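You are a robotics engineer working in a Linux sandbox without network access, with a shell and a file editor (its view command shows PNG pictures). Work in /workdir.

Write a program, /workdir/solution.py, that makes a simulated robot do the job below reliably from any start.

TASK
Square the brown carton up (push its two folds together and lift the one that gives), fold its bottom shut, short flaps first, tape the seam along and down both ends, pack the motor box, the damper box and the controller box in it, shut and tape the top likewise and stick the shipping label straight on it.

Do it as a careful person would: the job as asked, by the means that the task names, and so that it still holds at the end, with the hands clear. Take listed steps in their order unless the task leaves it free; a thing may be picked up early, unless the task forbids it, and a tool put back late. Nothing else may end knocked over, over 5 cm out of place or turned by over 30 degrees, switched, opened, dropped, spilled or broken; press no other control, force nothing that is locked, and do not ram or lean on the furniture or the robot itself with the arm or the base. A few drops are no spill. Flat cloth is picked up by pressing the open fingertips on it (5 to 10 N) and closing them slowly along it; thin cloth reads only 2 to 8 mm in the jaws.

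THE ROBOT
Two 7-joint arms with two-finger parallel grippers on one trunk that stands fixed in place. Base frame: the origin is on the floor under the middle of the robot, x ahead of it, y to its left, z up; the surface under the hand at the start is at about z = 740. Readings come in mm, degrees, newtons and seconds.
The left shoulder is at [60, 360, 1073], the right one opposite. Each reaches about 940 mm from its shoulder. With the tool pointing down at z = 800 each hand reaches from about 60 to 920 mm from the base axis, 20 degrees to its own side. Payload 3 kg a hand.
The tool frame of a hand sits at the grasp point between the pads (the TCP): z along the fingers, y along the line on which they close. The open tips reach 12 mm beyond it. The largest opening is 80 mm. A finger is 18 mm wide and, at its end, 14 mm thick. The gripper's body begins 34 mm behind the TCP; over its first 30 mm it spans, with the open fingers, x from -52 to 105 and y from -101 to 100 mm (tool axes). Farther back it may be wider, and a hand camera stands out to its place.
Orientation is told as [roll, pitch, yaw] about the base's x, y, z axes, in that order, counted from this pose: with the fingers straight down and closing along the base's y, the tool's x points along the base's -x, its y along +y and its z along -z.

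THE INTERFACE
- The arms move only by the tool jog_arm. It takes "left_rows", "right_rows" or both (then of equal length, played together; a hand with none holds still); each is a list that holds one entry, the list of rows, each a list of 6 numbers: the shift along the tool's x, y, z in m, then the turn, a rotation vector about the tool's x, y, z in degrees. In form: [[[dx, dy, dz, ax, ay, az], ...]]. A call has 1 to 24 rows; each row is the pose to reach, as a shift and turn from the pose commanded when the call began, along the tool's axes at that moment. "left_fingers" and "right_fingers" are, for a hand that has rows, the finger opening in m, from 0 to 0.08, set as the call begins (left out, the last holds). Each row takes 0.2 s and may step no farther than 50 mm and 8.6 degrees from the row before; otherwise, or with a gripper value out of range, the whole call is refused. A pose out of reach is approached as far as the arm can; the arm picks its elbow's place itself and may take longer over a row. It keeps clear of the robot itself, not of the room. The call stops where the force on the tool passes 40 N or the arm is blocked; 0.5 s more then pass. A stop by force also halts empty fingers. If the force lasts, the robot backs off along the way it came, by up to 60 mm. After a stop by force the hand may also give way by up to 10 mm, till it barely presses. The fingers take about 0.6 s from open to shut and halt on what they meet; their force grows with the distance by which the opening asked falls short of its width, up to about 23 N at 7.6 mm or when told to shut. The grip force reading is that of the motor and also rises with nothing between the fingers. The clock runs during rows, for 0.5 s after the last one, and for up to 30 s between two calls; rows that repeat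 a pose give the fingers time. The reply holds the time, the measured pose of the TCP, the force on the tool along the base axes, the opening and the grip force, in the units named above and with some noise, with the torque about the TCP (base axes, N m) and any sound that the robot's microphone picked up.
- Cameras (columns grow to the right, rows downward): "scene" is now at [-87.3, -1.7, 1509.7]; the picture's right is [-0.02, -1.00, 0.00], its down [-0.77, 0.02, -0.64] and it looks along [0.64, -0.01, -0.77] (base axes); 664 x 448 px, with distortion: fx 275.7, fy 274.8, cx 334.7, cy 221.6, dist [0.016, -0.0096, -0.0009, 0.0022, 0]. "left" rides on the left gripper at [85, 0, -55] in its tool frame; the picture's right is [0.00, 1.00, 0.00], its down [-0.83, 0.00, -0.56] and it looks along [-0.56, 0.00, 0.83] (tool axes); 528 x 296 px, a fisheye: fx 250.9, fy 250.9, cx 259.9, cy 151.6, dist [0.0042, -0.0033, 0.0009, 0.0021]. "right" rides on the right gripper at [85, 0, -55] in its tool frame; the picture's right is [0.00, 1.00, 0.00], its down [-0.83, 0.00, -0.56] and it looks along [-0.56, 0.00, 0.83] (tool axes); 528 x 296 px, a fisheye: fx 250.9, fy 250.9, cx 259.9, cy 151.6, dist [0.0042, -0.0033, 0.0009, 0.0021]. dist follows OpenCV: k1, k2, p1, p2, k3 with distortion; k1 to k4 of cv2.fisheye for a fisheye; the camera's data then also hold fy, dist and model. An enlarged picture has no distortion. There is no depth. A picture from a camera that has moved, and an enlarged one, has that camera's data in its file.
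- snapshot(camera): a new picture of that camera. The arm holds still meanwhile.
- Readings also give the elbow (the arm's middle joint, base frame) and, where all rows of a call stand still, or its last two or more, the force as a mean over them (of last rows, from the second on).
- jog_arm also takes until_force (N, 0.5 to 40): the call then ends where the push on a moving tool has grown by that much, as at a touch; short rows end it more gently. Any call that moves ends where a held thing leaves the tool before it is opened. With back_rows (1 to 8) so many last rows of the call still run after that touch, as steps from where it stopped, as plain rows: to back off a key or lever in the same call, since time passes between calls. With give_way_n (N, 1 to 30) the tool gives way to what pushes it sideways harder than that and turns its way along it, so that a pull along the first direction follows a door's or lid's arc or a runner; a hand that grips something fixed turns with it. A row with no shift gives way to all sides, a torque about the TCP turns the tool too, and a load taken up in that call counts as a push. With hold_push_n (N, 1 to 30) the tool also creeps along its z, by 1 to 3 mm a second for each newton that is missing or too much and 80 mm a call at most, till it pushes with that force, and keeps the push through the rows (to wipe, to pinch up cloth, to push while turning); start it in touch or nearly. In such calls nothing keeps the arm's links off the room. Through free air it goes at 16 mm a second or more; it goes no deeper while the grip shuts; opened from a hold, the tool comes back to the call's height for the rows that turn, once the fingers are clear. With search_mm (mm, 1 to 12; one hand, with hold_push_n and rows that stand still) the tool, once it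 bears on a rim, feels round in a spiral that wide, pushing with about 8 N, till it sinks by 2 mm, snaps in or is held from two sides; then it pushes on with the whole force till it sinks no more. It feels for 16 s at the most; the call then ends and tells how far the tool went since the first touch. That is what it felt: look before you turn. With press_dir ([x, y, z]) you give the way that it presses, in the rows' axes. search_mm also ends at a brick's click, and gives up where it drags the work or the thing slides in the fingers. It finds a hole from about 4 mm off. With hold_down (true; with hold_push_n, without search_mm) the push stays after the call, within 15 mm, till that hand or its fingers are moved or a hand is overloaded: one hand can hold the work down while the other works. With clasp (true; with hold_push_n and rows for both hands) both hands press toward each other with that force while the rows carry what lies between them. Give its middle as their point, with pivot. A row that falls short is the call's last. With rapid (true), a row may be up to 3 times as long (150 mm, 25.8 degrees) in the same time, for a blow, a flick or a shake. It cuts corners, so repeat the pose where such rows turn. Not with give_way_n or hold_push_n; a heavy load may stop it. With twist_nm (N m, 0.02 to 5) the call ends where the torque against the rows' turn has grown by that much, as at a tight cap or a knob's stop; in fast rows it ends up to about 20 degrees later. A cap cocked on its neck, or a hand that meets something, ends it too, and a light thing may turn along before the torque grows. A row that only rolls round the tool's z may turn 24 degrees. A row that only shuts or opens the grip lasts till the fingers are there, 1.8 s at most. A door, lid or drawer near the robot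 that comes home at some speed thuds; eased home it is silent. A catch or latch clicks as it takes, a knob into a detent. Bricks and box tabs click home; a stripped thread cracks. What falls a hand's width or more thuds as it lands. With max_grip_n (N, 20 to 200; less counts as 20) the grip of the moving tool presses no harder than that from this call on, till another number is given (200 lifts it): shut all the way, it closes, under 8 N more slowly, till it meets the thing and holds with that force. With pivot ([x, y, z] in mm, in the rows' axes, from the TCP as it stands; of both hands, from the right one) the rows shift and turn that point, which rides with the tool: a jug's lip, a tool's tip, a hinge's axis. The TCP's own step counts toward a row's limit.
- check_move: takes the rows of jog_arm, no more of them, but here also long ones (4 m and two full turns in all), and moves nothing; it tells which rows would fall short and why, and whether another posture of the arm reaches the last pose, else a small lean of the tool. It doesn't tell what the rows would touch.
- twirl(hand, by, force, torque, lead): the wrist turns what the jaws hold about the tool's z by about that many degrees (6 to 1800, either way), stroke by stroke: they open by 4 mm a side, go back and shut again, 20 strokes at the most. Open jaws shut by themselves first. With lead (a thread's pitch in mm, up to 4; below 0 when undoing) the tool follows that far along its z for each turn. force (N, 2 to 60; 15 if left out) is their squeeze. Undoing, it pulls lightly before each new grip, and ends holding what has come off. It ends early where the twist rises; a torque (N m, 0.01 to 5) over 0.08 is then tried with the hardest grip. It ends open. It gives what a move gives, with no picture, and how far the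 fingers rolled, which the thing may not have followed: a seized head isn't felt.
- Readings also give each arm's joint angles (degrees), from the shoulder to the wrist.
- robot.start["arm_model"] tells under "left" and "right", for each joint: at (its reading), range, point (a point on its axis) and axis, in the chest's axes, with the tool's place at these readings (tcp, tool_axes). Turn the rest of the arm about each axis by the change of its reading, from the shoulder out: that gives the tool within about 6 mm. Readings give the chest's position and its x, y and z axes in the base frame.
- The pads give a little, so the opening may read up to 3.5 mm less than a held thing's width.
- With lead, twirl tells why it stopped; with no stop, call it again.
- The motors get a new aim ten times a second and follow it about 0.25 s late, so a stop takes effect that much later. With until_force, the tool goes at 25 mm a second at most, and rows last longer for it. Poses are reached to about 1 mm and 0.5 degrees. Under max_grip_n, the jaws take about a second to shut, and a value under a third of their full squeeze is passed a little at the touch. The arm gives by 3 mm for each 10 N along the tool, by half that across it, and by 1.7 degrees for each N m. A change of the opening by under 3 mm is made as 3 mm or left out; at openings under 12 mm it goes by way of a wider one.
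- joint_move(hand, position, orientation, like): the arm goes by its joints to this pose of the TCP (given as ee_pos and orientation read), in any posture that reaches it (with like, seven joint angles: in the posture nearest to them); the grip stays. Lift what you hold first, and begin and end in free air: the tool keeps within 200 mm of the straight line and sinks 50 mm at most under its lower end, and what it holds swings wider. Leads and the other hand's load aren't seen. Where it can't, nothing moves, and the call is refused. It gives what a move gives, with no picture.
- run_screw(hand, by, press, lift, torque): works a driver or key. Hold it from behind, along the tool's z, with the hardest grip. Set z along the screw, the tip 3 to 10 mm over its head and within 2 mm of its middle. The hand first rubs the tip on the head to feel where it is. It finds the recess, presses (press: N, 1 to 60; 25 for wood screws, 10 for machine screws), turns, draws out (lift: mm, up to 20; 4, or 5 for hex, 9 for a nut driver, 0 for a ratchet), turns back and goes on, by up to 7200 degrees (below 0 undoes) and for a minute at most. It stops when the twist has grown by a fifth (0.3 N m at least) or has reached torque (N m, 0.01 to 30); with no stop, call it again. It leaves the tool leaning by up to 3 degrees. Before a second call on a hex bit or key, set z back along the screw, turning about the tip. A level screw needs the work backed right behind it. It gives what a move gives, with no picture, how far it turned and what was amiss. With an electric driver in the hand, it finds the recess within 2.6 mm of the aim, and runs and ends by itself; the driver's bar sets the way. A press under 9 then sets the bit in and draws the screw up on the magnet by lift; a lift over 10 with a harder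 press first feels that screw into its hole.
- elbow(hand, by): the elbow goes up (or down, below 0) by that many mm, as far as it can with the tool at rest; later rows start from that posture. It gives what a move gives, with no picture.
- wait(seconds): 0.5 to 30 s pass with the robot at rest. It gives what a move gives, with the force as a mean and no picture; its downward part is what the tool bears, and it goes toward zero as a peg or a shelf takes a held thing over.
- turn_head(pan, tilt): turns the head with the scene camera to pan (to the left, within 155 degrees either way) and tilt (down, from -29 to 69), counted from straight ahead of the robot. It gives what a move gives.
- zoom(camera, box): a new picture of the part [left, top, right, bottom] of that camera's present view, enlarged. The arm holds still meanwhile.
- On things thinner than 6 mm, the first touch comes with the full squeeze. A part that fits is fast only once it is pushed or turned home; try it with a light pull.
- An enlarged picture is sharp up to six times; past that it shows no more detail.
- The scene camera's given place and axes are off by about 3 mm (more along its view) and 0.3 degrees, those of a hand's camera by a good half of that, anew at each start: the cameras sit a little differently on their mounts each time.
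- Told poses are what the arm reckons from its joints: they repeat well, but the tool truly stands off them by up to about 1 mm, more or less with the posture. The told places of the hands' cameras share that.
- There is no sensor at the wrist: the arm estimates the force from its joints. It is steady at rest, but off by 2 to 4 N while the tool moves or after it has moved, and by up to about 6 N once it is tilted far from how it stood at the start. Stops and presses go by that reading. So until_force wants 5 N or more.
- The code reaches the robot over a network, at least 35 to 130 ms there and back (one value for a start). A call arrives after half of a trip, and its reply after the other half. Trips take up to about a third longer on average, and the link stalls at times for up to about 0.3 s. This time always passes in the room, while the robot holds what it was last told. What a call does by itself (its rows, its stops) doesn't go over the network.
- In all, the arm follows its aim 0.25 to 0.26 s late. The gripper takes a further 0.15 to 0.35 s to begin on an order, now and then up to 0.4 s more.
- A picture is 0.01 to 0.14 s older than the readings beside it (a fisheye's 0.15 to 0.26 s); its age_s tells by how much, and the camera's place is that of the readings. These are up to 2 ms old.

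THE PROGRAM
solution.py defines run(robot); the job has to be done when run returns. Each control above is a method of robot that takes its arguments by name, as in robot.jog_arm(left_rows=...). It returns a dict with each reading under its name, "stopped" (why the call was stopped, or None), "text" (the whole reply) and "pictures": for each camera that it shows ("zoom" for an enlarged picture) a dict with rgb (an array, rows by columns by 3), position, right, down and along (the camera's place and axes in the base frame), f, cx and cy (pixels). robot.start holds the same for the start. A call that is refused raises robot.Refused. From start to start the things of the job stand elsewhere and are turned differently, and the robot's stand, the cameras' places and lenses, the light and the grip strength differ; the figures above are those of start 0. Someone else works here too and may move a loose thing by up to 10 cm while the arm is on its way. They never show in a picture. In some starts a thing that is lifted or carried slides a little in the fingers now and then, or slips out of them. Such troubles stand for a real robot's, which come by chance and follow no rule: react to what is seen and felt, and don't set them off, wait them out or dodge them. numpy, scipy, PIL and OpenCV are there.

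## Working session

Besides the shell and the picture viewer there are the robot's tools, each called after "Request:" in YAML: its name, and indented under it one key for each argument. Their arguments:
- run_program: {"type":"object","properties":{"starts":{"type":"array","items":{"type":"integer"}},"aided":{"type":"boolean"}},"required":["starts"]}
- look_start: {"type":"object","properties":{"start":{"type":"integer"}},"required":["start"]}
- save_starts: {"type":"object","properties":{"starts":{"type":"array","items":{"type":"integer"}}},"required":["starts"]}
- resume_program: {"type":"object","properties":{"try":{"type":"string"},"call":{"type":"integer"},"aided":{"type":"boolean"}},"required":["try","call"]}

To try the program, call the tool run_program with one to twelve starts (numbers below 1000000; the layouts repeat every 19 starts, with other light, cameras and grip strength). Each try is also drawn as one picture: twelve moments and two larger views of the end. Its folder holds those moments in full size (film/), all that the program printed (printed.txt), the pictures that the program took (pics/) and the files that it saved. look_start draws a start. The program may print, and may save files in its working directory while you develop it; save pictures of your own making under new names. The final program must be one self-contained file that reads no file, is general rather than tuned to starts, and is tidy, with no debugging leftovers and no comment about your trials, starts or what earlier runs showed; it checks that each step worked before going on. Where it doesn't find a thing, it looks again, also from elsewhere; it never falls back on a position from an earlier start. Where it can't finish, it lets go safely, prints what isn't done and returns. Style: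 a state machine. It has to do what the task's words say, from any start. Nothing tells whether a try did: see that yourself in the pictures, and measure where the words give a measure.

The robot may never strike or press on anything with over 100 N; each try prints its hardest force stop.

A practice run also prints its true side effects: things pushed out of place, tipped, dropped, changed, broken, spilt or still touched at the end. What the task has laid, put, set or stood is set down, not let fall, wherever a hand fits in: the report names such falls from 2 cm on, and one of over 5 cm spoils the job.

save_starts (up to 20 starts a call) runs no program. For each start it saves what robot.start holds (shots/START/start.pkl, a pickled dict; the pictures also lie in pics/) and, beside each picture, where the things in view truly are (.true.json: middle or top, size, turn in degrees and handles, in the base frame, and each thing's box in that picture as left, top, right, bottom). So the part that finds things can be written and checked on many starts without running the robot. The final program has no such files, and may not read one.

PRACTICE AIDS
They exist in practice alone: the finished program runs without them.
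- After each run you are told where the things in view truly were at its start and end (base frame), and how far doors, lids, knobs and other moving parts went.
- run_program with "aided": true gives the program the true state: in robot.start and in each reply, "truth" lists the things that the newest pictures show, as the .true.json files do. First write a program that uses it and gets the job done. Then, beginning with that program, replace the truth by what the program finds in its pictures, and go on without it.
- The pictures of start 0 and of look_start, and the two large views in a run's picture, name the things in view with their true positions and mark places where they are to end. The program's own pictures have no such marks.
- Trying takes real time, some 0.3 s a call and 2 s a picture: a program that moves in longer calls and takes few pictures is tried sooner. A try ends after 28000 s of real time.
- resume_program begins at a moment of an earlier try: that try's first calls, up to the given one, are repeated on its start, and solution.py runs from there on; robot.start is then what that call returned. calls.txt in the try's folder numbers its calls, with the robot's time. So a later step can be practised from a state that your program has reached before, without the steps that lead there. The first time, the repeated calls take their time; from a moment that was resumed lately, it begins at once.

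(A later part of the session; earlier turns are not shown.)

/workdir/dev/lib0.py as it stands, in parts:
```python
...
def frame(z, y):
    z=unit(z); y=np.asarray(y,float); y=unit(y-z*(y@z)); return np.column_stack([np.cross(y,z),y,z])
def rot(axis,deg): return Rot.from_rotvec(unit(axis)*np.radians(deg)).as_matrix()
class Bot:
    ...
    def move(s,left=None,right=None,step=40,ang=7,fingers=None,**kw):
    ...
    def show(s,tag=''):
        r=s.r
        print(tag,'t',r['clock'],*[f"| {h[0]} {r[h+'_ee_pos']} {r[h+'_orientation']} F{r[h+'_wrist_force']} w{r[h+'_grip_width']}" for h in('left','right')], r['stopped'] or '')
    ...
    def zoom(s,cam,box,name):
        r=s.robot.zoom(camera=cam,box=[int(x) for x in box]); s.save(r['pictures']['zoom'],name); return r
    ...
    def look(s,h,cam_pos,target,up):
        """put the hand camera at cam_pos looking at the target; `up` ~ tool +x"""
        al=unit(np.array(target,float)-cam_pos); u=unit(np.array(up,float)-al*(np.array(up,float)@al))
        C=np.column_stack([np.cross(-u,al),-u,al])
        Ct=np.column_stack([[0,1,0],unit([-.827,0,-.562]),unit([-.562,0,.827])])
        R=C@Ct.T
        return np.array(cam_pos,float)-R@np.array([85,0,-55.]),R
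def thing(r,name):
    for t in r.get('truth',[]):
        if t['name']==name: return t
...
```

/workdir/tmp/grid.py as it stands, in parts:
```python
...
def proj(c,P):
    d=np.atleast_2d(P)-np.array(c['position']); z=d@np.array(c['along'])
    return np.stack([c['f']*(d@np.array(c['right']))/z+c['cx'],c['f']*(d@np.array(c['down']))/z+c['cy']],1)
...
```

Request:
run_program:
  starts: [5]
  aided: true

```text
start 5: the program ran to its end; ended at 32 s after 24 calls; force stops 1, the hardest at 44 N; side effects: none; picture: runs/007_start5/film.png
truly, at the start (base frame, mm): brown carton middle [605.0, -264.0, 742.0], turned -85.0 degrees; motor box middle [489.0, -48.0, 765.0], turned 121.0 degrees; brown carton inside top [561.0, -268.0, 818.0], turned -85.0 degrees; damper box middle [478.0, 47.0, 757.0], turned 40.0 degrees; controller box middle [583.0, 98.0, 755.0], turned 84.0 degrees; shipping label middle [697.0, -33.0, 815.0], turned -106.0 degrees; brown carton back bottom flap middle [529.0, -421.0, 751.0], turned to 0.0 degrees (shut 90.0, open 0.0); brown carton back wall middle [618.0, -414.0, 751.0], turned to 178.0 degrees (shut 90.0, open 0.0); brown carton front bottom flap middle [517.0, -272.0, 742.0], turned to 0.0 degrees (shut 90.0, open 0.0); landing cloth middle [545.0, 239.0, 760.0], its own corners [[571.0, 339.0, 741.0], [606.0, 260.0, 756.0], [576.0, 188.0, 782.0], [428.0, 276.0, 741.0]], 23% lying open; brown carton left bottom flap middle [518.0, -236.0, 748.0], turned to 0.0 degrees (shut 90.0, open 0.0); brown carton back top flap middle [706.0, -406.0, 751.0], turned to 0.0 degrees (shut 90.0, open 0.0); brown carton left wall middle [603.0, -229.0, 748.0], turned to 2.0 degrees (shut 90.0, open 0.0); brown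 carton front top flap middle [694.0, -257.0, 742.0], turned to 0.0 degrees (shut 90.0, open 0.0); label feeder middle [723.0, -40.0, 777.0], turned -106.0 degrees; brown carton left top flap middle [687.0, -222.0, 748.0], turned to 0.0 degrees (shut 90.0, open 0.0)
truly, at the end (base frame, mm): brown carton middle [604.0, -251.0, 742.0], turned -85.0 degrees; motor box middle [489.0, -48.0, 765.0], turned 121.0 degrees; brown carton inside top [560.0, -255.0, 819.0], turned -85.0 degrees; damper box middle [478.0, 47.0, 757.0], turned 40.0 degrees; controller box middle [583.0, 98.0, 755.0], turned 84.0 degrees; shipping label middle [697.0, -33.0, 815.0], turned -106.0 degrees; brown carton left wall middle [601.0, -216.0, 748.0], turned to 2.0 degrees (shut 90.0, open 0.0); brown carton left top flap middle [686.0, -209.0, 748.0], turned to 0.1 degrees (shut 90.0, open 0.0); brown carton left bottom flap middle [517.0, -223.0, 748.0], turned to 0.1 degrees (shut 90.0, open 0.0); red tape gun middle [603.0, -654.0, 769.0], turned 11.0 degrees; brown carton front top flap middle [693.0, -244.0, 742.0], turned to -0.0 degrees (shut 90.0, open 0.0); brown carton front bottom flap middle [516.0, -259.0, 742.0], turned to -0.0 degrees (shut 90.0, open 0.0); label feeder middle [723.0, -40.0, 777.0], turned -106.0 degrees; brown carton right bottom flap middle [535.0, -443.0, 744.0], turned to 0.0 degrees (shut 90.0, open 0.0); brown carton back wall middle [616.0, -401.0, 751.0], turned to 178.0 degrees (shut 90.0, open 0.0); brown carton back top flap middle [705.0, -393.0, 751.0], turned to 0.3 degrees (shut 90.0, open 0.0)
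truly, parts that move: brown carton back bottom flap turns from 90 (shut) to 0 (open) degrees: 0 at the start, 0 to 0.3 on the way, 0.3 at the end; brown carton back wall turns from 90 (shut) to 0 (open) degrees: 178 at the start, 178 to 178 on the way, 178 at the end; brown carton front bottom flap turns from 90 (shut) to 0 (open) degrees: 0 at the start, -0.1 to 0 on the way, -0 at the end; brown carton left bottom flap turns from 90 (shut) to 0 (open) degrees: 0 at the start, 0 to 0.1 on the way, 0.1 at the end; brown carton back top flap turns from 90 (shut) to 0 (open) degrees: 0 at the start, 0 to 0.3 on the way, 0.3 at the end; brown carton left wall turns from 90 (shut) to 0 (open) degrees: 2 at the start, 2 to 2 on the way, 2 at the end; brown carton front top flap turns from 90 (shut) to 0 (open) degrees: 0 at the start, -0.1 to 0 on the way, -0 at the end; brown carton left top flap turns from 90 (shut) to 0 (open) degrees: 0 at the start, 0 to 0.1 on the way, 0.1 at the end
0] yaw-85.0 tilt4; back bottom flap=0.0; back top flap=0.0; back wall=178.0; front bottom flap=0.0; front top flap=0.0; left bottom flap=0.0; left top flap=0.0; left wall=2.0
20 t 12.2 | l [595.2, -139.8, 752.5] [0.0, 0.4, -85.2] F[-1.0, 11.3, 1.7] w50.0 | r [627.3, -522.1, 806.0] [0.1, -0.4, -85.3] F[0.7, -13.0, -1.1] w50.0 
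   STATE C[605.0, -258.0, 757.0] yaw-85.0 tilt8; back bottom flap=0.0; back top flap=0.0; back wall=178.0; front bottom flap=0.0; front top flap=0.0; left bottom flap=0.0; left top flap=0.0; left wall=2.0
30 t 13.9 | l [596.0, -137.7, 752.5] [0.0, 0.5, -85.2] F[-1.4, 15.7, 2.7] w50.0 | r [626.6, -515.4, 830.9] [0.1, -0.6, -85.3] F[2.4, -20.0, 2.7] w50.0 
   STATE C[605.0, -254.0, 764.0] yaw-85.0 tilt12; back bottom flap=0.0; back top flap=0.0; back wall=178.0; front bottom flap=0.0; front top flap=0.0; left bottom flap=0.0; left top flap=0.0; left wall=2.0
45 t 15.9 | l [597.5, -132.5, 752.3] [0.0, 0.9, -85.2] F[-2.4, 27.4, 4.9] w50.0 | r [624.8, -501.1, 865.8] [0.1, -1.0, -85.4] F[3.2, -34.6, 11.1] w50.0 
   STATE C[604.0, -247.0, 775.0] yaw-85.0 tilt18; back bottom flap=0.0; back top flap=0.0; back wall=178.0; front bottom flap=0.0; front top flap=0.0; left bottom flap=0.0; left top flap=0.0; left wall=2.0
STOP stopped in row 3 (right hand): the force on the tool passed its limit at 44 N (the readings are from after the stop); the commanded pose is now the measured one
60 t 16.9 | l [597.6, -132.1, 753.0] [0.0, 1.1, -85.3] F[0.2, -0.7, -0.2] w50.0 | r [625.1, -497.4, 869.5] [0.0, -1.2, -85.2] F[1.3, 0.2, 1.7] w50.0 stopped in row 3 (right hand): the force on the tool passed its limit at 44 N (the readings are from after the stop); the commanded pose is now the measured one
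   STATE C[604.0, -251.0, 743.0] yaw-85.0 tilt0; back bottom flap=0.3; back top flap=0.3; back wall=178.0; front bottom flap=-0.0; front top flap=-0.0; left bottom flap=0.1; left top flap=0.1; left wall=2.0
60 t 21.2 | l [597.9, -131.5, 752.7] [0.0, 1.0, -85.1] F[0.8, -1.1, 0.1] w50.0 | r [633.7, -593.6, 890.5] [0.1, -0.2, -85.3] F[-0.1, 1.2, -0.3] w50.0 
   STATE C[604.0, -251.0, 742.0] yaw-85.0 tilt0; back top flap=0.3; back wall=178.0; front bottom flap=-0.0; front top flap=-0.0; left bottom flap=0.1; left top flap=0.1; left wall=2.0; right bottom flap=0.0
   STATE C[604.0, -251.0, 742.0] yaw-85.0 tilt0; back top flap=0.3; back wall=178.0; front bottom flap=-0.0; front top flap=-0.0; left bottom flap=0.1; left top flap=0.1; left wall=2.0; right bottom flap=0.0
```

```bash
cd /workdir; cat runs/007_start5/printed.txt | cut -c1-250
```

```text
 t 3.2 | l [592.7, -134.6, 890.7] [0.1, 0.0, -85.4] F[-0.3, 1.0, -0.5] w50.0 | r [629.5, -544.7, 890.2] [0.0, 0.0, -85.2] F[-0.9, 0.9, -0.1] w50.0 
 t 4.9 | l [593.5, -134.6, 753.7] [0.1, 0.0, -85.2] F[-0.5, 0.6, 0.1] w50.0 | r [628.9, -544.6, 753.7] [0.0, -0.1, -85.0] F[-1.2, -0.3, 1.4] w50.0 
 t 5.8 | l [594.0, -144.6, 753.2] [0.1, 0.0, -85.1] F[-0.1, 1.5, 0.2] w50.0 | r [628.1, -538.4, 753.7] [0.0, -0.1, -85.0] F[-1.6, -1.1, -0.1] w50.0 
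 t 7.3 | l [594.2, -142.2, 752.9] [0.0, 0.2, -85.3] F[-1.4, 6.1, 1.6] w50.2 | r [627.8, -528.5, 754.6] [0.1, -0.3, -85.3] F[-0.3, -8.5, -0.5] w50.0 
2 t 8.3 | l [594.2, -142.0, 752.9] [0.0, 0.2, -85.2] F[-1.4, 6.6, 1.7] w50.2 | r [628.2, -528.0, 759.2] [0.1, -0.3, -85.2] F[0.0, -7.4, -1.2] w50.0 
   STATE C[606.0, -260.0, 743.0] yaw-85.0 tilt1; back bottom flap=0.0; back top flap=0.0; back wall=178.0; front bottom flap=0.0; front top flap=0.0; left bottom flap=0.0; left top flap=0.0; left wall=2.0
5 t 9.4 | l [594.4, -141.8, 752.7] [0.1, 0.2, -85.3] F[-1.1, 7.0, 1.5] w50.0 | r [627.4, -528.0, 766.8] [0.1, -0.3, -85.3] F[1.0, -6.2, -0.5] w50.0 
   STATE C[606.0, -260.0, 745.0] yaw-85.0 tilt2; back bottom flap=0.0; back top flap=0.0; back wall=178.0; front bottom flap=0.0; front top flap=0.0; left bottom flap=0.0; left top flap=0.0; left wall=2.0
10 t 10.6 | l [594.8, -141.6, 752.6] [0.1, 0.2, -85.2] F[-0.7, 7.4, 1.2] w50.0 | r [627.5, -526.7, 779.7] [0.1, -0.3, -85.3] F[2.4, -6.8, -1.2] w50.0 
   STATE C[606.0, -260.0, 749.0] yaw-85.0 tilt4; back bottom flap=0.0; back top flap=0.0; back wall=178.0; front bottom flap=0.0; front top flap=0.0; left bottom flap=0.0; left top flap=0.0; left wall=2.0
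20 t 12.2 | l [595.2, -139.8, 752.5] [0.0, 0.4, -85.2] F[-1.0, 11.3, 1.7] w50.0 | r [627.3, -522.1, 806.0] [0.1, -0.4, -85.3] F[0.7, -13.0, -1.1] w50.0 
   STATE C[605.0, -258.0, 757.0] yaw-85.0 tilt8; back bottom flap=0.0; back top flap=0.0; back wall=178.0; front bottom flap=0.0; front top flap=0.0; left bottom flap=0.0; left top flap=0.0; left wall=2.0
30 t 13.9 | l [596.0, -137.7, 752.5] [0.0, 0.5, -85.2] F[-1.4, 15.7, 2.7] w50.0 | r [626.6, -515.4, 830.9] [0.1, -0.6, -85.3] F[2.4, -20.0, 2.7] w50.0 
   STATE C[605.0, -254.0, 764.0] yaw-85.0 tilt12; back bottom flap=0.0; back top flap=0.0; back wall=178.0; front bottom flap=0.0; front top flap=0.0; left bottom flap=0.0; left top flap=0.0; left wall=2.0
45 t 15.9 | l [597.5, -132.5, 752.3] [0.0, 0.9, -85.2] F[-2.4, 27.4, 4.9] w50.0 | r [624.8, -501.1, 865.8] [0.1, -1.0, -85.4] F[3.2, -34.6, 11.1] w50.0 
   STATE C[604.0, -247.0, 775.0] yaw-85.0 tilt18; back bottom flap=0.0; back top flap=0.0; back wall=178.0; front bottom flap=0.0; front top flap=0.0; left bottom flap=0.0; left top flap=0.0; left wall=2.0
STOP stopped in row 3 (right hand): the force on the tool passed its limit at 44 N (the readings are from after the stop); the commanded pose is now the measured one
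60 t 16.9 | l [597.6, -132.1, 753.0] [0.0, 1.1, -85.3] F[0.2, -0.7, -0.2] w50.0 | r [625.1, -497.4, 869.5] [0.0, -1.2, -85.2] F[1.3, 0.2, 1.7] w50.0 stopped in row 3 (right hand): the force on the tool passed its limit at 44 N (the readings are from 
   STATE C[604.0, -251.0, 743.0] yaw-85.0 tilt0; back bottom flap=0.3; back top flap=0.3; back wall=178.0; front bottom flap=-0.0; front top flap=-0.0; left bottom flap=0.1; left top flap=0.1; left wall=2.0
60 t 21.2 | l [597.9, -131.5, 752.7] [0.0, 1.0, -85.1] F[0.8, -1.1, 0.1] w50.0 | r [633.7, -593.6, 890.5] [0.1, -0.2, -85.3] F[-0.1, 1.2, -0.3] w50.0 
   STATE C[604.0, -251.0, 742.0] yaw-85.0 tilt0; back top flap=0.3; back wall=178.0; front bottom flap=-0.0; front top flap=-0.0; left bottom flap=0.1; left top flap=0.1; left wall=2.0; right bottom flap=0.0
   STATE C[604.0, -251.0, 742.0] yaw-85.0 tilt0; back top flap=0.3; back wall=178.0; front bottom flap=-0.0; front top flap=-0.0; left bottom flap=0.1; left top flap=0.1; left wall=2.0; right bottom flap=0.0
```

View /workdir/runs/007_start5/r0.png

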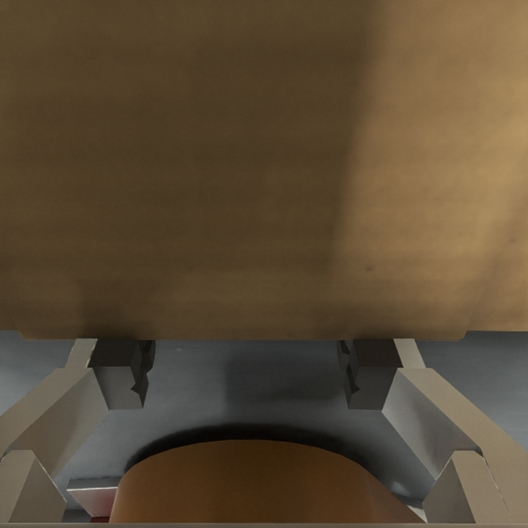

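```bash
cd /workdir; cat >> dev/lib0.py <<'EOF'
def wall(b,cam='scene'):
    r=b.robot.snapshot(camera=cam)
    c=thing(r,'brown carton'); w=thing(r,'brown carton back wall'); l=thing(r,'brown carton left wall')
    print('    ',c and (c['centre'],c['yaw'],c['tilt']), w and (w['now'],w['pivot']), l and l['now'])
    return r
EOF
cat > dev/t.py <<'EOF'
def run(robot):
    b=Bot(robot)
    c=thing(robot.start,'brown carton'); C=np.array(c['centre']); C[2]=740
    a=np.radians(c['yaw']); u=np.array([np.cos(a),np.sin(a),0]); v=np.cross(Z,u)
    def P(U,V,W): return C+U*u+V*v+W*Z
    RL=frame(-Z,v); RR=frame(-Z,v)
    b.move(left=(P(-130,0,150),RL),right=(P(282,0,150),RR),fingers={'left':50,'right':50}); b.show()
    b.move(left=(P(-130,0,13.5),RL),right=(P(282,0,13.5),RR),step=25); b.show()
    b.move(left=(P(-120,0,13.5),RL),right=(P(275,0,13.5),RR),step=25); b.show()
    for U in (258,252,246,241,237):
        b.move(right=(P(U,0,13.5),RR),step=3); b.show(U); wall(b)
    for W in (15,17,20,24,30):
        b.move(right=(P(238,0,W),RR),step=3); b.show(W); wall(b)
    b.move(right=(P(238,0,13.5),RR),step=3)
    b.move(right=(P(280,0,13.5),RR),step=10); b.show(); wall(b)
    # close look at the folds
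    b.move(left=(P(-130,0,250),RL),right=(P(282,0,200),RR))
    p,R=b.look('right',P(250,-170,110),P(250,-60,5),-v+Z)
    b.move(right=(p,R)); b.show(); b.zoom('right',(210,100,310,200),'fold')
    b.zoom('right',(130,20,390,280),'fold2')
EOF
cat dev/lib0.py dev/t.py > solution.py
```

```text
(no output)
```

Request:
run_program:
  starts: [5]
  aided: true

```text
start 5: the program ran to its end; ended at 26 s after 30 calls; force stops 1, the hardest at 40 N; side effects: none; picture: runs/008_start5/film.png
truly, at the start (base frame, mm): brown carton middle [605.0, -264.0, 742.0], turned -85.0 degrees; motor box middle [489.0, -48.0, 765.0], turned 121.0 degrees; brown carton inside top [561.0, -268.0, 818.0], turned -85.0 degrees; damper box middle [478.0, 47.0, 757.0], turned 40.0 degrees; controller box middle [583.0, 98.0, 755.0], turned 84.0 degrees; shipping label middle [697.0, -33.0, 815.0], turned -106.0 degrees; brown carton back bottom flap middle [529.0, -421.0, 751.0], turned to 0.0 degrees (shut 90.0, open 0.0); brown carton back wall middle [618.0, -414.0, 751.0], turned to 178.0 degrees (shut 90.0, open 0.0); brown carton front bottom flap middle [517.0, -272.0, 742.0], turned to 0.0 degrees (shut 90.0, open 0.0); landing cloth middle [545.0, 239.0, 760.0], its own corners [[571.0, 339.0, 741.0], [606.0, 260.0, 756.0], [576.0, 188.0, 782.0], [428.0, 276.0, 741.0]], 23% lying open; brown carton left bottom flap middle [518.0, -236.0, 748.0], turned to 0.0 degrees (shut 90.0, open 0.0); brown carton back top flap middle [706.0, -406.0, 751.0], turned to 0.0 degrees (shut 90.0, open 0.0); brown carton left wall middle [603.0, -229.0, 748.0], turned to 2.0 degrees (shut 90.0, open 0.0); brown carton front top flap middle [694.0, -257.0,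 742.0], turned to 0.0 degrees (shut 90.0, open 0.0); label feeder middle [723.0, -40.0, 777.0], turned -106.0 degrees; brown carton left top flap middle [687.0, -222.0, 748.0], turned to 0.0 degrees (shut 90.0, open 0.0)
truly, at the end (base frame, mm): brown carton middle [603.0, -263.0, 742.0], turned -85.0 degrees; motor box middle [489.0, -48.0, 765.0], turned 121.0 degrees; brown carton inside top [559.0, -268.0, 818.0], turned -85.0 degrees; damper box middle [478.0, 47.0, 757.0], turned 40.0 degrees; controller box middle [583.0, 98.0, 755.0], turned 84.0 degrees; shipping label middle [697.0, -33.0, 815.0], turned -106.0 degrees; brown carton back bottom flap middle [529.0, -421.0, 751.0], turned to 0.0 degrees (shut 90.0, open 0.0); brown carton back wall middle [617.0, -413.0, 751.0], turned to 178.0 degrees (shut 90.0, open 0.0); red tape gun middle [603.0, -654.0, 769.0], turned 11.0 degrees; brown carton back top flap middle [706.0, -405.0, 751.0], turned to 0.0 degrees (shut 90.0, open 0.0); brown carton front bottom flap middle [515.0, -272.0, 742.0], turned to 0.0 degrees (shut 90.0, open 0.0); brown carton left wall middle [600.0, -229.0, 748.0], turned to 2.0 degrees (shut 90.0, open 0.0); label feeder middle [723.0, -40.0, 777.0], turned -106.0 degrees; brown carton left top flap middle [685.0, -221.0, 748.0], turned to 0.0 degrees (shut 90.0, open 0.0); brown carton left bottom flap middle [516.0, -236.0, 748.0], turned to 0.0 degrees (shut 90.0, open 0.0); brown carton front top flap middle [692.0, -255.0, 742.0], turned to 0.0 degrees (shut 90.0, open 0.0)
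truly, parts that move: brown carton back bottom flap turns from 90 (shut) to 0 (open) degrees: 0 at the start, 0 to 0 on the way, 0 at the end; brown carton back wall turns from 90 (shut) to 0 (open) degrees: 178 at the start, 170.7 to 178 on the way, 178 at the end; brown carton front bottom flap turns from 90 (shut) to 0 (open) degrees: 0 at the start, 0 to 0 on the way, 0 at the end; brown carton left bottom flap turns from 90 (shut) to 0 (open) degrees: 0 at the start, 0 to 0 on the way, 0 at the end; brown carton back top flap turns from 90 (shut) to 0 (open) degrees: 0 at the start, 0 to 0 on the way, 0 at the end; brown carton left wall turns from 90 (shut) to 0 (open) degrees: 2 at the start, 2 to 9.3 on the way, 2 at the end; brown carton front top flap turns from 90 (shut) to 0 (open) degrees: 0 at the start, 0 to 0 on the way, 0 at the end; brown carton left top flap turns from 90 (shut) to 0 (open) degrees: 0 at the start, 0 to 0 on the way, 0 at the end
2.4] [0.0, 1.0, -85.2] F[-2.6, 21.3, 4.5] w50.0 | r [626.2, -520.8, 754.9] [0.1, -0.6, -85.4] F[2.1, -25.3, 1.3] w50.0 
     ([604.0, -253.0, 742.0], -85.0, 0) (177.9, [625.0, -512.0, 749.0]) 2.1
241 t 11.2 | l [597.5, -132.8, 752.3] [0.0, 1.2, -85.2] F[-2.9, 25.1, 4.5] w50.0 | r [625.4, -519.0, 755.8] [0.1, -0.7, -85.4] F[1.6, -31.3, 1.3] w50.0 
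     ([603.0, -251.0, 742.0], -85.0, 0) (177.5, [625.0, -510.0, 750.0]) 2.5
237 t 12.2 | l [598.0, -130.9, 752.6] [0.0, 1.3, -85.2] F[-2.9, 29.0, 5.9] w50.0 | r [625.6, -517.1, 756.0] [0.1, -0.9, -85.4] F[2.1, -36.0, 1.0] w50.0 
     ([603.0, -249.0, 742.0], -85.0, 0) (177.5, [625.0, -508.0, 750.0]) 2.5
15 t 13.1 | l [598.1, -130.8, 752.6] [0.0, 1.3, -85.2] F[-2.7, 29.0, 5.8] w50.0 | r [625.5, -517.0, 757.4] [0.1, -0.8, -85.4] F[2.3, -32.9, -0.1] w50.0 
     ([603.0, -249.0, 742.0], -85.0, 0) (177.0, [624.0, -508.0, 752.0]) 3.0
17 t 13.9 | l [598.1, -130.8, 752.6] [0.0, 1.3, -85.2] F[-2.8, 29.1, 6.2] w50.0 | r [625.2, -516.8, 759.7] [0.1, -0.8, -85.4] F[2.2, -32.5, 0.2] w50.0 
     ([603.0, -249.0, 742.0], -85.0, 0) (176.2, [624.0, -508.0, 754.0]) 3.8
20 t 14.7 | l [598.0, -130.8, 752.6] [0.0, 1.3, -85.2] F[-2.8, 28.9, 5.8] w50.0 | r [625.4, -516.7, 762.9] [0.1, -0.8, -85.4] F[1.6, -31.6, 0.8] w50.0 
     ([603.0, -249.0, 742.0], -85.0, 0) (174.8, [625.0, -508.0, 757.0]) 5.2
24 t 15.8 | l [598.0, -130.8, 752.5] [0.0, 1.3, -85.2] F[-2.8, 28.9, 6.1] w50.0 | r [625.5, -516.1, 766.9] [0.1, -0.8, -85.3] F[2.8, -31.5, 1.4] w50.0 
     ([603.0, -249.0, 742.0], -85.0, 0) (173.2, [625.0, -507.0, 761.0]) 6.8
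30 t 16.8 | l [598.0, -130.9, 752.5] [0.0, 1.3, -85.2] F[-2.7, 29.0, 6.1] w50.0 | r [625.4, -515.2, 773.7] [0.1, -0.8, -85.4] F[4.0, -28.4, 1.7] w50.0 
     ([603.0, -250.0, 742.0], -85.0, 0) (170.7, [624.0, -507.0, 768.0]) 9.3
 t 20.1 | l [593.8, -144.8, 753.3] [0.0, 0.2, -85.0] F[1.0, 1.2, 0.2] w50.0 | r [629.1, -542.9, 753.8] [-0.1, 0.1, -85.0] F[-0.3, 2.0, -1.0] w50.0 
     ([603.0, -263.0, 742.0], -85.0, 0) (178.0, [627.0, -522.0, 749.0]) 2.0
STOP stopped in row 17 (right hand): the force on the tool passed its limit at 40 N (the readings are from after the stop); the commanded pose is now the measured one
 t 25.9 | l [593.3, -135.3, 989.8] [0.0, 0.2, -85.0] F[0.4, -1.9, -0.2] w50.0 | r [511.2, -526.4, 778.3] [20.4, 72.0, -147.3] F[-0.6, -0.5, -0.3] w50.0 stopped in row 17 (right hand): the force on the tool passed its limit at 40 N (the readings are from after the stop); the commanded pose is now the measured one
```

```bash
cd /workdir; cat $(ls -d runs/* | tail -1)/printed.txt | cut -c1-250
```

```text
 t 3.2 | l [593.0, -134.2, 890.0] [-0.1, 0.2, -85.2] F[-0.2, 0.9, 0.0] w50.0 | r [629.2, -545.4, 890.9] [0.0, 0.0, -85.0] F[-1.0, 0.9, -0.3] w50.0 
 t 4.9 | l [593.4, -135.5, 754.4] [0.0, 0.1, -85.0] F[0.1, 0.5, 0.0] w50.0 | r [629.7, -545.4, 754.2] [-0.1, 0.0, -85.0] F[-1.4, -0.1, 1.4] w50.0 
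 t 5.9 | l [593.4, -144.7, 753.2] [0.0, 0.2, -85.0] F[0.4, 1.2, 0.0] w50.0 | r [628.1, -538.3, 753.5] [0.0, 0.0, -85.0] F[-1.7, -1.3, 0.1] w50.0 
258 t 7.7 | l [594.4, -140.7, 753.3] [-0.1, 0.5, -85.2] F[-1.8, 8.2, 2.7] w50.2 | r [627.7, -526.8, 754.9] [0.0, -0.3, -85.3] F[-0.2, -13.9, -0.5] w50.0 
     ([605.0, -259.0, 742.0], -85.0, 0) (178.0, [627.0, -518.0, 749.0]) 2.0
252 t 8.9 | l [595.8, -137.7, 752.4] [0.0, 0.8, -85.2] F[-0.8, 14.6, 2.4] w50.0 | r [627.3, -523.8, 755.4] [0.1, -0.4, -85.4] F[1.0, -19.0, 0.0] w50.0 
     ([605.0, -256.0, 742.0], -85.0, 0) (178.0, [626.0, -515.0, 750.0]) 2.0
246 t 10.2 | l [596.6, -134.7, 752.4] [0.0, 1.0, -85.2] F[-2.6, 21.3, 4.5] w50.0 | r [626.2, -520.8, 754.9] [0.1, -0.6, -85.4] F[2.1, -25.3, 1.3] w50.0 
     ([604.0, -253.0, 742.0], -85.0, 0) (177.9, [625.0, -512.0, 749.0]) 2.1
241 t 11.2 | l [597.5, -132.8, 752.3] [0.0, 1.2, -85.2] F[-2.9, 25.1, 4.5] w50.0 | r [625.4, -519.0, 755.8] [0.1, -0.7, -85.4] F[1.6, -31.3, 1.3] w50.0 
     ([603.0, -251.0, 742.0], -85.0, 0) (177.5, [625.0, -510.0, 750.0]) 2.5
237 t 12.2 | l [598.0, -130.9, 752.6] [0.0, 1.3, -85.2] F[-2.9, 29.0, 5.9] w50.0 | r [625.6, -517.1, 756.0] [0.1, -0.9, -85.4] F[2.1, -36.0, 1.0] w50.0 
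     ([603.0, -249.0, 742.0], -85.0, 0) (177.5, [625.0, -508.0, 750.0]) 2.5
15 t 13.1 | l [598.1, -130.8, 752.6] [0.0, 1.3, -85.2] F[-2.7, 29.0, 5.8] w50.0 | r [625.5, -517.0, 757.4] [0.1, -0.8, -85.4] F[2.3, -32.9, -0.1] w50.0 
     ([603.0, -249.0, 742.0], -85.0, 0) (177.0, [624.0, -508.0, 752.0]) 3.0
17 t 13.9 | l [598.1, -130.8, 752.6] [0.0, 1.3, -85.2] F[-2.8, 29.1, 6.2] w50.0 | r [625.2, -516.8, 759.7] [0.1, -0.8, -85.4] F[2.2, -32.5, 0.2] w50.0 
     ([603.0, -249.0, 742.0], -85.0, 0) (176.2, [624.0, -508.0, 754.0]) 3.8
20 t 14.7 | l [598.0, -130.8, 752.6] [0.0, 1.3, -85.2] F[-2.8, 28.9, 5.8] w50.0 | r [625.4, -516.7, 762.9] [0.1, -0.8, -85.4] F[1.6, -31.6, 0.8] w50.0 
     ([603.0, -249.0, 742.0], -85.0, 0) (174.8, [625.0, -508.0, 757.0]) 5.2
24 t 15.8 | l [598.0, -130.8, 752.5] [0.0, 1.3, -85.2] F[-2.8, 28.9, 6.1] w50.0 | r [625.5, -516.1, 766.9] [0.1, -0.8, -85.3] F[2.8, -31.5, 1.4] w50.0 
     ([603.0, -249.0, 742.0], -85.0, 0) (173.2, [625.0, -507.0, 761.0]) 6.8
30 t 16.8 | l [598.0, -130.9, 752.5] [0.0, 1.3, -85.2] F[-2.7, 29.0, 6.1] w50.0 | r [625.4, -515.2, 773.7] [0.1, -0.8, -85.4] F[4.0, -28.4, 1.7] w50.0 
     ([603.0, -250.0, 742.0], -85.0, 0) (170.7, [624.0, -507.0, 768.0]) 9.3
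 t 20.1 | l [593.8, -144.8, 753.3] [0.0, 0.2, -85.0] F[1.0, 1.2, 0.2] w50.0 | r [629.1, -542.9, 753.8] [-0.1, 0.1, -85.0] F[-0.3, 2.0, -1.0] w50.0 
     ([603.0, -263.0, 742.0], -85.0, 0) (178.0, [627.0, -522.0, 749.0]) 2.0
STOP stopped in row 17 (right hand): the force on the tool passed its limit at 40 N (the readings are from after the stop); the commanded pose is now the measured one
 t 25.9 | l [593.3, -135.3, 989.8] [0.0, 0.2, -85.0] F[0.4, -1.9, -0.2] w50.0 | r [511.2, -526.4, 778.3] [20.4, 72.0, -147.3] F[-0.6, -0.5, -0.3] w50.0 stopped in row 17 (right hand): the force on the tool passed its limit at 40 N (the readings are f
```

```bash
cd /workdir; cat > dev/t.py <<'EOF'
def run(robot):
    b=Bot(robot)
    c=thing(robot.start,'brown carton'); C=np.array(c['centre']); C[2]=740
    a=np.radians(c['yaw']); u=np.array([np.cos(a),np.sin(a),0]); v=np.cross(Z,u)
    def P(U,V,W): return C+U*u+V*v+W*Z
    def D(U,V,W): return U*u+V*v+W*Z
    RL=frame(-Z,v); RR=frame(-Z,v)
    b.move(left=(P(-130,0,150),RL),right=(P(282,0,150),RR),fingers={'left':50,'right':50}); b.show()
    b.move(left=(P(-130,0,13.5),RL),right=(P(282,0,13.5),RR),step=25); b.show()
    b.move(left=(P(-120,0,13.5),RL),right=(P(275,0,13.5),RR),step=25); b.show()
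    b.move(right=(P(240,0,13.5),RR),step=5); b.show()
    def arc(th,pre):
        t=np.radians(th); return P(110+9+150*np.cos(t)-pre,0,8.3+150*np.sin(t))
    for th,pre in ((6,28),(10,24),(15,16),(20,12),(30,8),(45,6)):
        b.move(right=(arc(th,pre),RR),step=6); b.show(th); wall(b)
    # tilt left hand about its tip corner
    t=25; RL2=rot(v,-t)@RL
    tip=P(-120+9,0,1.5)
    print(RL2[:,2]@u)
    b.move(left=(tip-RL2@[-9,0,12]+Z*9*2*np.sin(np.radians(t)),RL2),step=6,ang=5); b.show(); wall(b)
    for th,pre in ((60,4),(70,3),(78,3)):
        b.move(right=(arc(th,pre),RR),step=8); b.show(th); wall(b)
    b.zoom('scene',(250,120,480,290),'s1')
    for th,pre in ((70,3),(60,3),(50,3),(40,3),(30,0),(20,-5)):
        b.move(right=(arc(th,pre),RR),step=8); b.show(th); wall(b)
EOF
cat dev/lib0.py dev/t.py > solution.py
```

```text
(no output)
```

Request:
run_program:
  starts: [5]
  aided: true

```text
start 5: the program ran to its end; ended at 31 s after 37 calls; force stops 0; side effects: ship label feed is still touched; picture: runs/009_start5/film.png
truly, at the start (base frame, mm): brown carton middle [605.0, -264.0, 742.0], turned -85.0 degrees; motor box middle [489.0, -48.0, 765.0], turned 121.0 degrees; brown carton inside top [561.0, -268.0, 818.0], turned -85.0 degrees; damper box middle [478.0, 47.0, 757.0], turned 40.0 degrees; controller box middle [583.0, 98.0, 755.0], turned 84.0 degrees; shipping label middle [697.0, -33.0, 815.0], turned -106.0 degrees; brown carton back bottom flap middle [529.0, -421.0, 751.0], turned to 0.0 degrees (shut 90.0, open 0.0); brown carton back wall middle [618.0, -414.0, 751.0], turned to 178.0 degrees (shut 90.0, open 0.0); brown carton front bottom flap middle [517.0, -272.0, 742.0], turned to 0.0 degrees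 (shut 90.0, open 0.0); landing cloth middle [545.0, 239.0, 760.0], its own corners [[571.0, 339.0, 741.0], [606.0, 260.0, 756.0], [576.0, 188.0, 782.0], [428.0, 276.0, 741.0]], 23% lying open; brown carton left bottom flap middle [518.0, -236.0, 748.0], turned to 0.0 degrees (shut 90.0, open 0.0); brown carton back top flap middle [706.0, -406.0, 751.0], turned to 0.0 degrees (shut 90.0, open 0.0); brown carton left wall middle [603.0, -229.0, 748.0], turned to 2.0 degrees (shut 90.0, open 0.0); brown carton front top flap middle [694.0, -257.0, 742.0], turned to 0.0 degrees (shut 90.0, open 0.0); label feeder middle [723.0, -40.0, 777.0], turned -106.0 degrees; brown carton left top flap middle [687.0, -222.0, 748.0], turned to 0.0 degrees (shut 90.0, open 0.0)
truly, at the end (base frame, mm): brown carton middle [603.0, -264.0, 742.0], turned -85.0 degrees; motor box middle [489.0, -48.0, 765.0], turned 121.0 degrees; brown carton inside top [559.0, -268.0, 818.0], turned -85.0 degrees; damper box middle [478.0, 47.0, 757.0], turned 40.0 degrees; controller box middle [583.0, 98.0, 755.0], turned 84.0 degrees; shipping label middle [697.0, -33.0, 815.0], turned -106.0 degrees; brown carton left wall middle [599.0, -219.0, 782.0], turned to 29.0 degrees (shut 90.0, open 0.0); brown carton right wall middle [619.0, -440.0, 778.0], turned to 29.0 degrees (shut 90.0, open 0.0); brown carton left top flap middle [684.0, -212.0, 782.0], turned to 0.0 degrees (shut 90.0, open 0.0); brown carton left bottom flap middle [514.0, -227.0, 782.0], turned to 0.0 degrees (shut 90.0, open 0.0); red tape gun middle [603.0, -654.0, 769.0], turned 11.0 degrees; brown carton right bottom flap middle [534.0, -448.0, 778.0], turned to -0.0 degrees (shut 90.0, open 0.0); brown carton back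 wall middle [615.0, -395.0, 818.0], turned to 151.0 degrees (shut 90.0, open 0.0); brown carton front top flap middle [691.0, -256.0, 742.0], turned to 0.0 degrees (shut 90.0, open 0.0); brown carton front bottom flap middle [514.0, -272.0, 742.0], turned to 0.1 degrees (shut 90.0, open 0.0); brown carton back top flap middle [703.0, -387.0, 818.0], turned to 0.0 degrees (shut 90.0, open 0.0)
truly, parts that move: brown carton back bottom flap turns from 90 (shut) to 0 (open) degrees: 0 at the start, 0 to 0 on the way, 0 at the end; brown carton back wall turns from 90 (shut) to 0 (open) degrees: 178 at the start, 96.9 to 178 on the way, 151 at the end; brown carton front bottom flap turns from 90 (shut) to 0 (open) degrees: 0 at the start, 0 to 0.1 on the way, 0.1 at the end; brown carton left bottom flap turns from 90 (shut) to 0 (open) degrees: 0 at the start, 0 to 0 on the way, 0 at the end; brown carton back top flap turns from 90 (shut) to 0 (open) degrees: 0 at the start, 0 to 0 on the way, 0 at the end; brown carton left wall turns from 90 (shut) to 0 (open) degrees: 2 at the start, 2 to 83.2 on the way, 29 at the end; brown carton front top flap turns from 90 (shut) to 0 (open) degrees: 0 at the start, 0 to 0 on the way, 0 at the end; brown carton left top flap turns from 90 (shut) to 0 (open) degrees: 0 at the start, 0 to 0 on the way, 0 at the end
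4] [0.0, 0.5, -84.9] F[1.1, 9.4, 1.3] w50.0 | r [624.3, -485.4, 857.3] [0.1, -0.2, -85.0] F[1.1, -6.4, 5.3] w50.0 
     ([604.0, -260.0, 742.0], -85.0, 0) (134.4, [623.0, -474.0, 851.0]) 45.6
0.42261826174069944
 t 17.8 | l [593.4, -143.3, 758.8] [1.0, -23.3, -87.3] F[0.5, -4.9, 2.9] w50.0 | r [624.2, -485.3, 856.9] [0.1, -0.1, -85.0] F[0.4, -5.9, 6.2] w50.0 
     ([604.0, -267.0, 747.0], -85.0, 3) (128.1, [622.0, -474.0, 857.0]) 51.9
60 t 19.5 | l [593.5, -143.8, 759.1] [1.1, -23.7, -87.1] F[0.5, -5.7, 3.0] w50.0 | r [620.7, -453.5, 878.4] [0.0, -0.1, -85.0] F[1.0, -3.3, -0.2] w50.0 
     ([604.0, -268.0, 748.0], -85.0, 3) (112.8, [618.0, -441.0, 879.0]) 67.2
70 t 20.9 | l [593.7, -144.2, 759.2] [1.2, -24.0, -87.1] F[-0.1, -5.1, 3.2] w50.0 | r [618.9, -430.8, 889.8] [0.0, -0.1, -85.0] F[0.3, -3.3, 0.0] w50.0 
     ([604.0, -268.0, 749.0], -85.0, 3) (103.3, [616.0, -418.0, 890.0]) 76.7
78 t 22.3 | l [593.1, -143.9, 760.0] [1.2, -24.8, -87.7] F[-2.9, -2.7, 5.6] w50.0 | r [617.5, -413.5, 896.1] [0.0, -0.1, -85.1] F[0.9, -7.3, 0.9] w50.0 
     ([604.0, -276.0, 743.0], -85.0, 1) (96.9, [614.0, -401.0, 896.0]) 83.1
70 t 23.7 | l [593.7, -144.7, 759.7] [1.1, -24.3, -87.0] F[-0.2, -6.2, 5.0] w50.0 | r [619.4, -430.6, 889.8] [0.0, 0.0, -85.0] F[0.4, 0.3, -0.5] w50.0 
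     ([604.0, -270.0, 743.0], -85.0, 1) (106.0, [617.0, -419.0, 890.0]) 74.0
60 t 25.2 | l [593.7, -144.6, 759.6] [1.1, -24.2, -86.9] F[-0.1, -5.7, 4.7] w50.0 | r [621.1, -454.9, 878.7] [0.0, 0.0, -85.0] F[0.4, 2.3, 1.4] w50.0 
     ([603.0, -268.0, 743.0], -85.0, 0) (116.4, [618.0, -443.0, 880.0]) 63.6
50 t 26.6 | l [593.6, -144.6, 759.7] [1.1, -24.2, -86.9] F[-0.9, -5.7, 5.4] w50.0 | r [623.3, -476.3, 863.4] [0.0, 0.0, -85.0] F[1.2, 0.5, 0.7] w50.0 
     ([603.0, -266.0, 742.0], -85.0, 0) (126.5, [621.0, -464.0, 864.0]) 53.5
40 t 28.0 | l [593.7, -144.7, 759.7] [1.1, -24.3, -86.9] F[-0.5, -6.2, 4.8] w50.0 | r [624.3, -494.5, 845.1] [0.0, 0.0, -85.0] F[0.1, -0.1, 1.0] w50.0 
     ([603.0, -265.0, 742.0], -85.0, 0) (136.7, [622.0, -483.0, 847.0]) 43.3
30 t 29.4 | l [593.7, -144.7, 759.6] [1.1, -24.3, -86.9] F[-0.4, -5.9, 4.9] w50.0 | r [626.5, -512.4, 823.5] [0.0, 0.0, -84.9] F[1.1, -1.3, 1.5] w50.0 
     ([603.0, -264.0, 742.0], -85.0, 0) (148.9, [624.0, -502.0, 821.0]) 31.1
20 t 30.9 | l [593.6, -144.7, 759.7] [1.1, -24.3, -86.9] F[-0.8, -6.0, 5.3] w50.0 | r [628.0, -528.3, 799.8] [0.0, 0.0, -84.9] F[-0.8, 1.6, 1.7] w50.0 
     ([603.0, -264.0, 742.0], -85.0, 0) (151.0, [624.0, -505.0, 816.0]) 29.0
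```

```bash
cd /workdir; cat $(ls -d runs/* | tail -1)/printed.txt | cut -c1-250
```

```text
 t 3.2 | l [593.2, -134.1, 890.8] [-0.1, 0.2, -85.2] F[-0.6, 0.5, -0.6] w50.0 | r [629.1, -545.2, 891.0] [0.0, 0.0, -85.2] F[-0.9, 0.8, -0.1] w50.0 
 t 4.9 | l [593.7, -134.7, 753.5] [-0.1, 0.1, -85.0] F[-0.5, 0.1, 0.6] w50.0 | r [629.0, -545.0, 753.6] [0.0, 0.0, -85.0] F[-1.3, -0.1, 1.6] w50.0 
 t 5.8 | l [594.3, -144.0, 753.8] [-0.1, 0.2, -84.9] F[0.2, 1.3, -0.5] w50.0 | r [628.5, -538.8, 753.5] [0.0, -0.1, -85.0] F[-1.6, -1.1, 0.1] w50.0 
 t 7.9 | l [598.0, -132.2, 752.3] [0.0, 1.2, -85.2] F[-2.1, 26.2, 5.1] w50.0 | r [625.4, -518.3, 755.6] [0.1, -0.9, -85.4] F[1.3, -32.8, 0.2] w50.0 
6 t 9.1 | l [598.1, -131.9, 752.3] [0.0, 1.2, -85.2] F[-2.2, 26.7, 4.8] w50.0 | r [625.7, -517.4, 766.8] [0.1, -0.9, -85.3] F[2.5, -28.4, 1.4] w50.0 
     ([604.0, -251.0, 742.0], -85.0, 0) (173.5, [625.0, -509.0, 761.0]) 6.5
10 t 10.1 | l [597.5, -133.1, 752.3] [0.0, 1.1, -85.1] F[-1.7, 25.0, 4.7] w50.0 | r [626.0, -517.2, 777.4] [0.3, -0.8, -85.3] F[1.7, -23.2, 1.8] w50.0 
     ([604.0, -252.0, 742.0], -85.0, 0) (169.4, [625.0, -508.0, 771.0]) 10.6
15 t 11.3 | l [596.2, -137.1, 752.3] [0.0, 0.8, -85.0] F[-0.6, 17.1, 3.1] w50.0 | r [626.3, -518.8, 789.7] [0.3, -0.6, -85.2] F[0.6, -15.4, 0.9] w50.0 
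     ([604.0, -256.0, 742.0], -85.0, 0) (164.5, [625.0, -509.0, 784.0]) 15.5
20 t 12.6 | l [595.6, -138.8, 752.6] [0.0, 0.6, -85.0] F[0.3, 12.9, 2.9] w50.0 | r [626.1, -516.9, 802.7] [0.3, -0.4, -85.1] F[0.2, -12.8, 0.8] w50.0 
     ([604.0, -258.0, 742.0], -85.0, 0) (159.4, [625.0, -507.0, 796.0]) 20.6
30 t 14.2 | l [595.5, -139.7, 752.4] [0.0, 0.6, -84.9] F[0.7, 10.0, 1.4] w50.0 | r [626.7, -508.1, 825.5] [0.2, -0.3, -85.0] F[1.5, -9.5, 2.2] w50.0 
     ([604.0, -259.0, 742.0], -85.0, 0) (149.7, [625.0, -498.0, 819.0]) 30.3
45 t 16.2 | l [595.4, -139.9, 752.4] [0.0, 0.5, -84.9] F[1.1, 9.4, 1.3] w50.0 | r [624.3, -485.4, 857.3] [0.1, -0.2, -85.0] F[1.1, -6.4, 5.3] w50.0 
     ([604.0, -260.0, 742.0], -85.0, 0) (134.4, [623.0, -474.0, 851.0]) 45.6
0.42261826174069944
 t 17.8 | l [593.4, -143.3, 758.8] [1.0, -23.3, -87.3] F[0.5, -4.9, 2.9] w50.0 | r [624.2, -485.3, 856.9] [0.1, -0.1, -85.0] F[0.4, -5.9, 6.2] w50.0 
     ([604.0, -267.0, 747.0], -85.0, 3) (128.1, [622.0, -474.0, 857.0]) 51.9
60 t 19.5 | l [593.5, -143.8, 759.1] [1.1, -23.7, -87.1] F[0.5, -5.7, 3.0] w50.0 | r [620.7, -453.5, 878.4] [0.0, -0.1, -85.0] F[1.0, -3.3, -0.2] w50.0 
     ([604.0, -268.0, 748.0], -85.0, 3) (112.8, [618.0, -441.0, 879.0]) 67.2
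70 t 20.9 | l [593.7, -144.2, 759.2] [1.2, -24.0, -87.1] F[-0.1, -5.1, 3.2] w50.0 | r [618.9, -430.8, 889.8] [0.0, -0.1, -85.0] F[0.3, -3.3, 0.0] w50.0 
     ([604.0, -268.0, 749.0], -85.0, 3) (103.3, [616.0, -418.0, 890.0]) 76.7
78 t 22.3 | l [593.1, -143.9, 760.0] [1.2, -24.8, -87.7] F[-2.9, -2.7, 5.6] w50.0 | r [617.5, -413.5, 896.1] [0.0, -0.1, -85.1] F[0.9, -7.3, 0.9] w50.0 
     ([604.0, -276.0, 743.0], -85.0, 1) (96.9, [614.0, -401.0, 896.0]) 83.1
70 t 23.7 | l [593.7, -144.7, 759.7] [1.1, -24.3, -87.0] F[-0.2, -6.2, 5.0] w50.0 | r [619.4, -430.6, 889.8] [0.0, 0.0, -85.0] F[0.4, 0.3, -0.5] w50.0 
     ([604.0, -270.0, 743.0], -85.0, 1) (106.0, [617.0, -419.0, 890.0]) 74.0
60 t 25.2 | l [593.7, -144.6, 759.6] [1.1, -24.2, -86.9] F[-0.1, -5.7, 4.7] w50.0 | r [621.1, -454.9, 878.7] [0.0, 0.0, -85.0] F[0.4, 2.3, 1.4] w50.0 
     ([603.0, -268.0, 743.0], -85.0, 0) (116.4, [618.0, -443.0, 880.0]) 63.6
50 t 26.6 | l [593.6, -144.6, 759.7] [1.1, -24.2, -86.9] F[-0.9, -5.7, 5.4] w50.0 | r [623.3, -476.3, 863.4] [0.0, 0.0, -85.0] F[1.2, 0.5, 0.7] w50.0 
     ([603.0, -266.0, 742.0], -85.0, 0) (126.5, [621.0, -464.0, 864.0]) 53.5
40 t 28.0 | l [593.7, -144.7, 759.7] [1.1, -24.3, -86.9] F[-0.5, -6.2, 4.8] w50.0 | r [624.3, -494.5, 845.1] [0.0, 0.0, -85.0] F[0.1, -0.1, 1.0] w50.0 
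     ([603.0, -265.0, 742.0], -85.0, 0) (136.7, [622.0, -483.0, 847.0]) 43.3
30 t 29.4 | l [593.7, -144.7, 759.6] [1.1, -24.3, -86.9] F[-0.4, -5.9, 4.9] w50.0 | r [626.5, -512.4, 823.5] [0.0, 0.0, -84.9] F[1.1, -1.3, 1.5] w50.0 
     ([603.0, -264.0, 742.0], -85.0, 0) (148.9, [624.0, -502.0, 821.0]) 31.1
20 t 30.9 | l [593.6, -144.7, 759.7] [1.1, -24.3, -86.9] F[-0.8, -6.0, 5.3] w50.0 | r [628.0, -528.3, 799.8] [0.0, 0.0, -84.9] F[-0.8, 1.6, 1.7] w50.0 
     ([603.0, -264.0, 742.0], -85.0, 0) (151.0, [624.0, -505.0, 816.0]) 29.0
```

```bash
cd /workdir; cat > tmp/ortho.py <<'EOF'
import sys,json,numpy as np,cv2
def proj(c,P):
    d=np.asarray(P,float)-np.array(c['position'])
    x,y,z=d@np.array(c['right']),d@np.array(c['down']),d@np.array(c['along'])
    m=c.get('model')
    if m=='fisheye':
        r=np.hypot(x,y)+1e-9; t=np.arctan2(r,z); k=c['dist']
        s=t*(1+k[0]*t**2+k[1]*t**4+k[2]*t**6+k[3]*t**8)/r; a,b=x*s,y*s
    else:
        a,b=x/z,y/z
        if m:
            k1,k2,p1,p2,k3=c['dist']; r2=a*a+b*b; s=1+k1*r2+k2*r2*r2+k3*r2**3
            a,b=a*s+2*p1*a*b+p2*(r2+2*a*a), b*s+p1*(r2+2*b*b)+2*p2*a*b
    return np.stack([c['f']*a+c['cx'],c.get('fy',c['f'])*b+c['cy']],-1)
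def ortho(name,O,ex,ey,xr,yr,sc=3,st=10):
    c=json.load(open(name+'.json')); im=cv2.imread(name+'.png')
    xs=np.arange(xr[0],xr[1],1/sc); ys=np.arange(yr[1],yr[0],-1/sc)
    X,Y=np.meshgrid(xs,ys)
    P=np.array(O,float)+X[...,None]*np.array(ex,float)+Y[...,None]*np.array(ey,float)
    q=proj(c,P).astype(np.float32)
    o=cv2.remap(im,q[...,0],q[...,1],cv2.INTER_CUBIC); g=o.copy()
    for x in range(int(np.ceil(xr[0]/st)*st),xr[1],st):
        px=int(round((x-xr[0])*sc)); cv2.line(g,(px,0),(px,g.shape[0]),(0,255,0) if x%(5*st) else (255,0,0),1)
        if x%(2*st)==0: cv2.putText(o,str(x),(px+1,10),0,.35,(255,255,255)); cv2.putText(g,str(x),(px+1,10),0,.35,(255,255,255))
    for y in range(int(np.ceil(yr[0]/st)*st),yr[1],st):
        py=int(round((yr[1]-y)*sc)); cv2.line(g,(0,py),(g.shape[1],py),(0,255,0) if y%(5*st) else (255,0,0),1)
        if y%(2*st)==0: cv2.putText(o,str(y),(0,py-1),0,.35,(255,255,255)); cv2.putText(g,str(y),(0,py-1),0,.35,(255,255,255))
    return cv2.addWeighted(o,.65,g,.35,0)
EOF
cat > dev/t.py <<'EOF'
def run(robot):
    b=Bot(robot)
    g=thing(robot.start,'red tape gun'); print(g)
    G=np.array(g['centre']); a=np.radians(g['yaw']); gx=np.array([np.cos(a),np.sin(a),0]); gy=np.cross(Z,gx)
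    def P(x,y,z): return G+x*gx+y*gy+z*Z
    for i,(c,t,box) in enumerate([(P(135,0,210),P(135,0,0),(200,90,320,210)),(P(30,0,260),P(30,0,0),(160,50,360,250)),(P(-80,-15,230),P(-80,-15,0),(140,30,380,270)),
             (P(100,130,170),P(135,0,0),(200,90,320,210)),(P(100,-130,170),P(135,0,0),(200,90,320,210)),(P(-80,-150,190),P(-80,-15,0),(140,30,380,270))]):
        b.move(right=b.look('right',c,t,-gx)); b.show()
        b.zoom('right',box,f'gz{i}')
EOF
cat dev/lib0.py dev/t.py > solution.py
```

```text
(no output)
```

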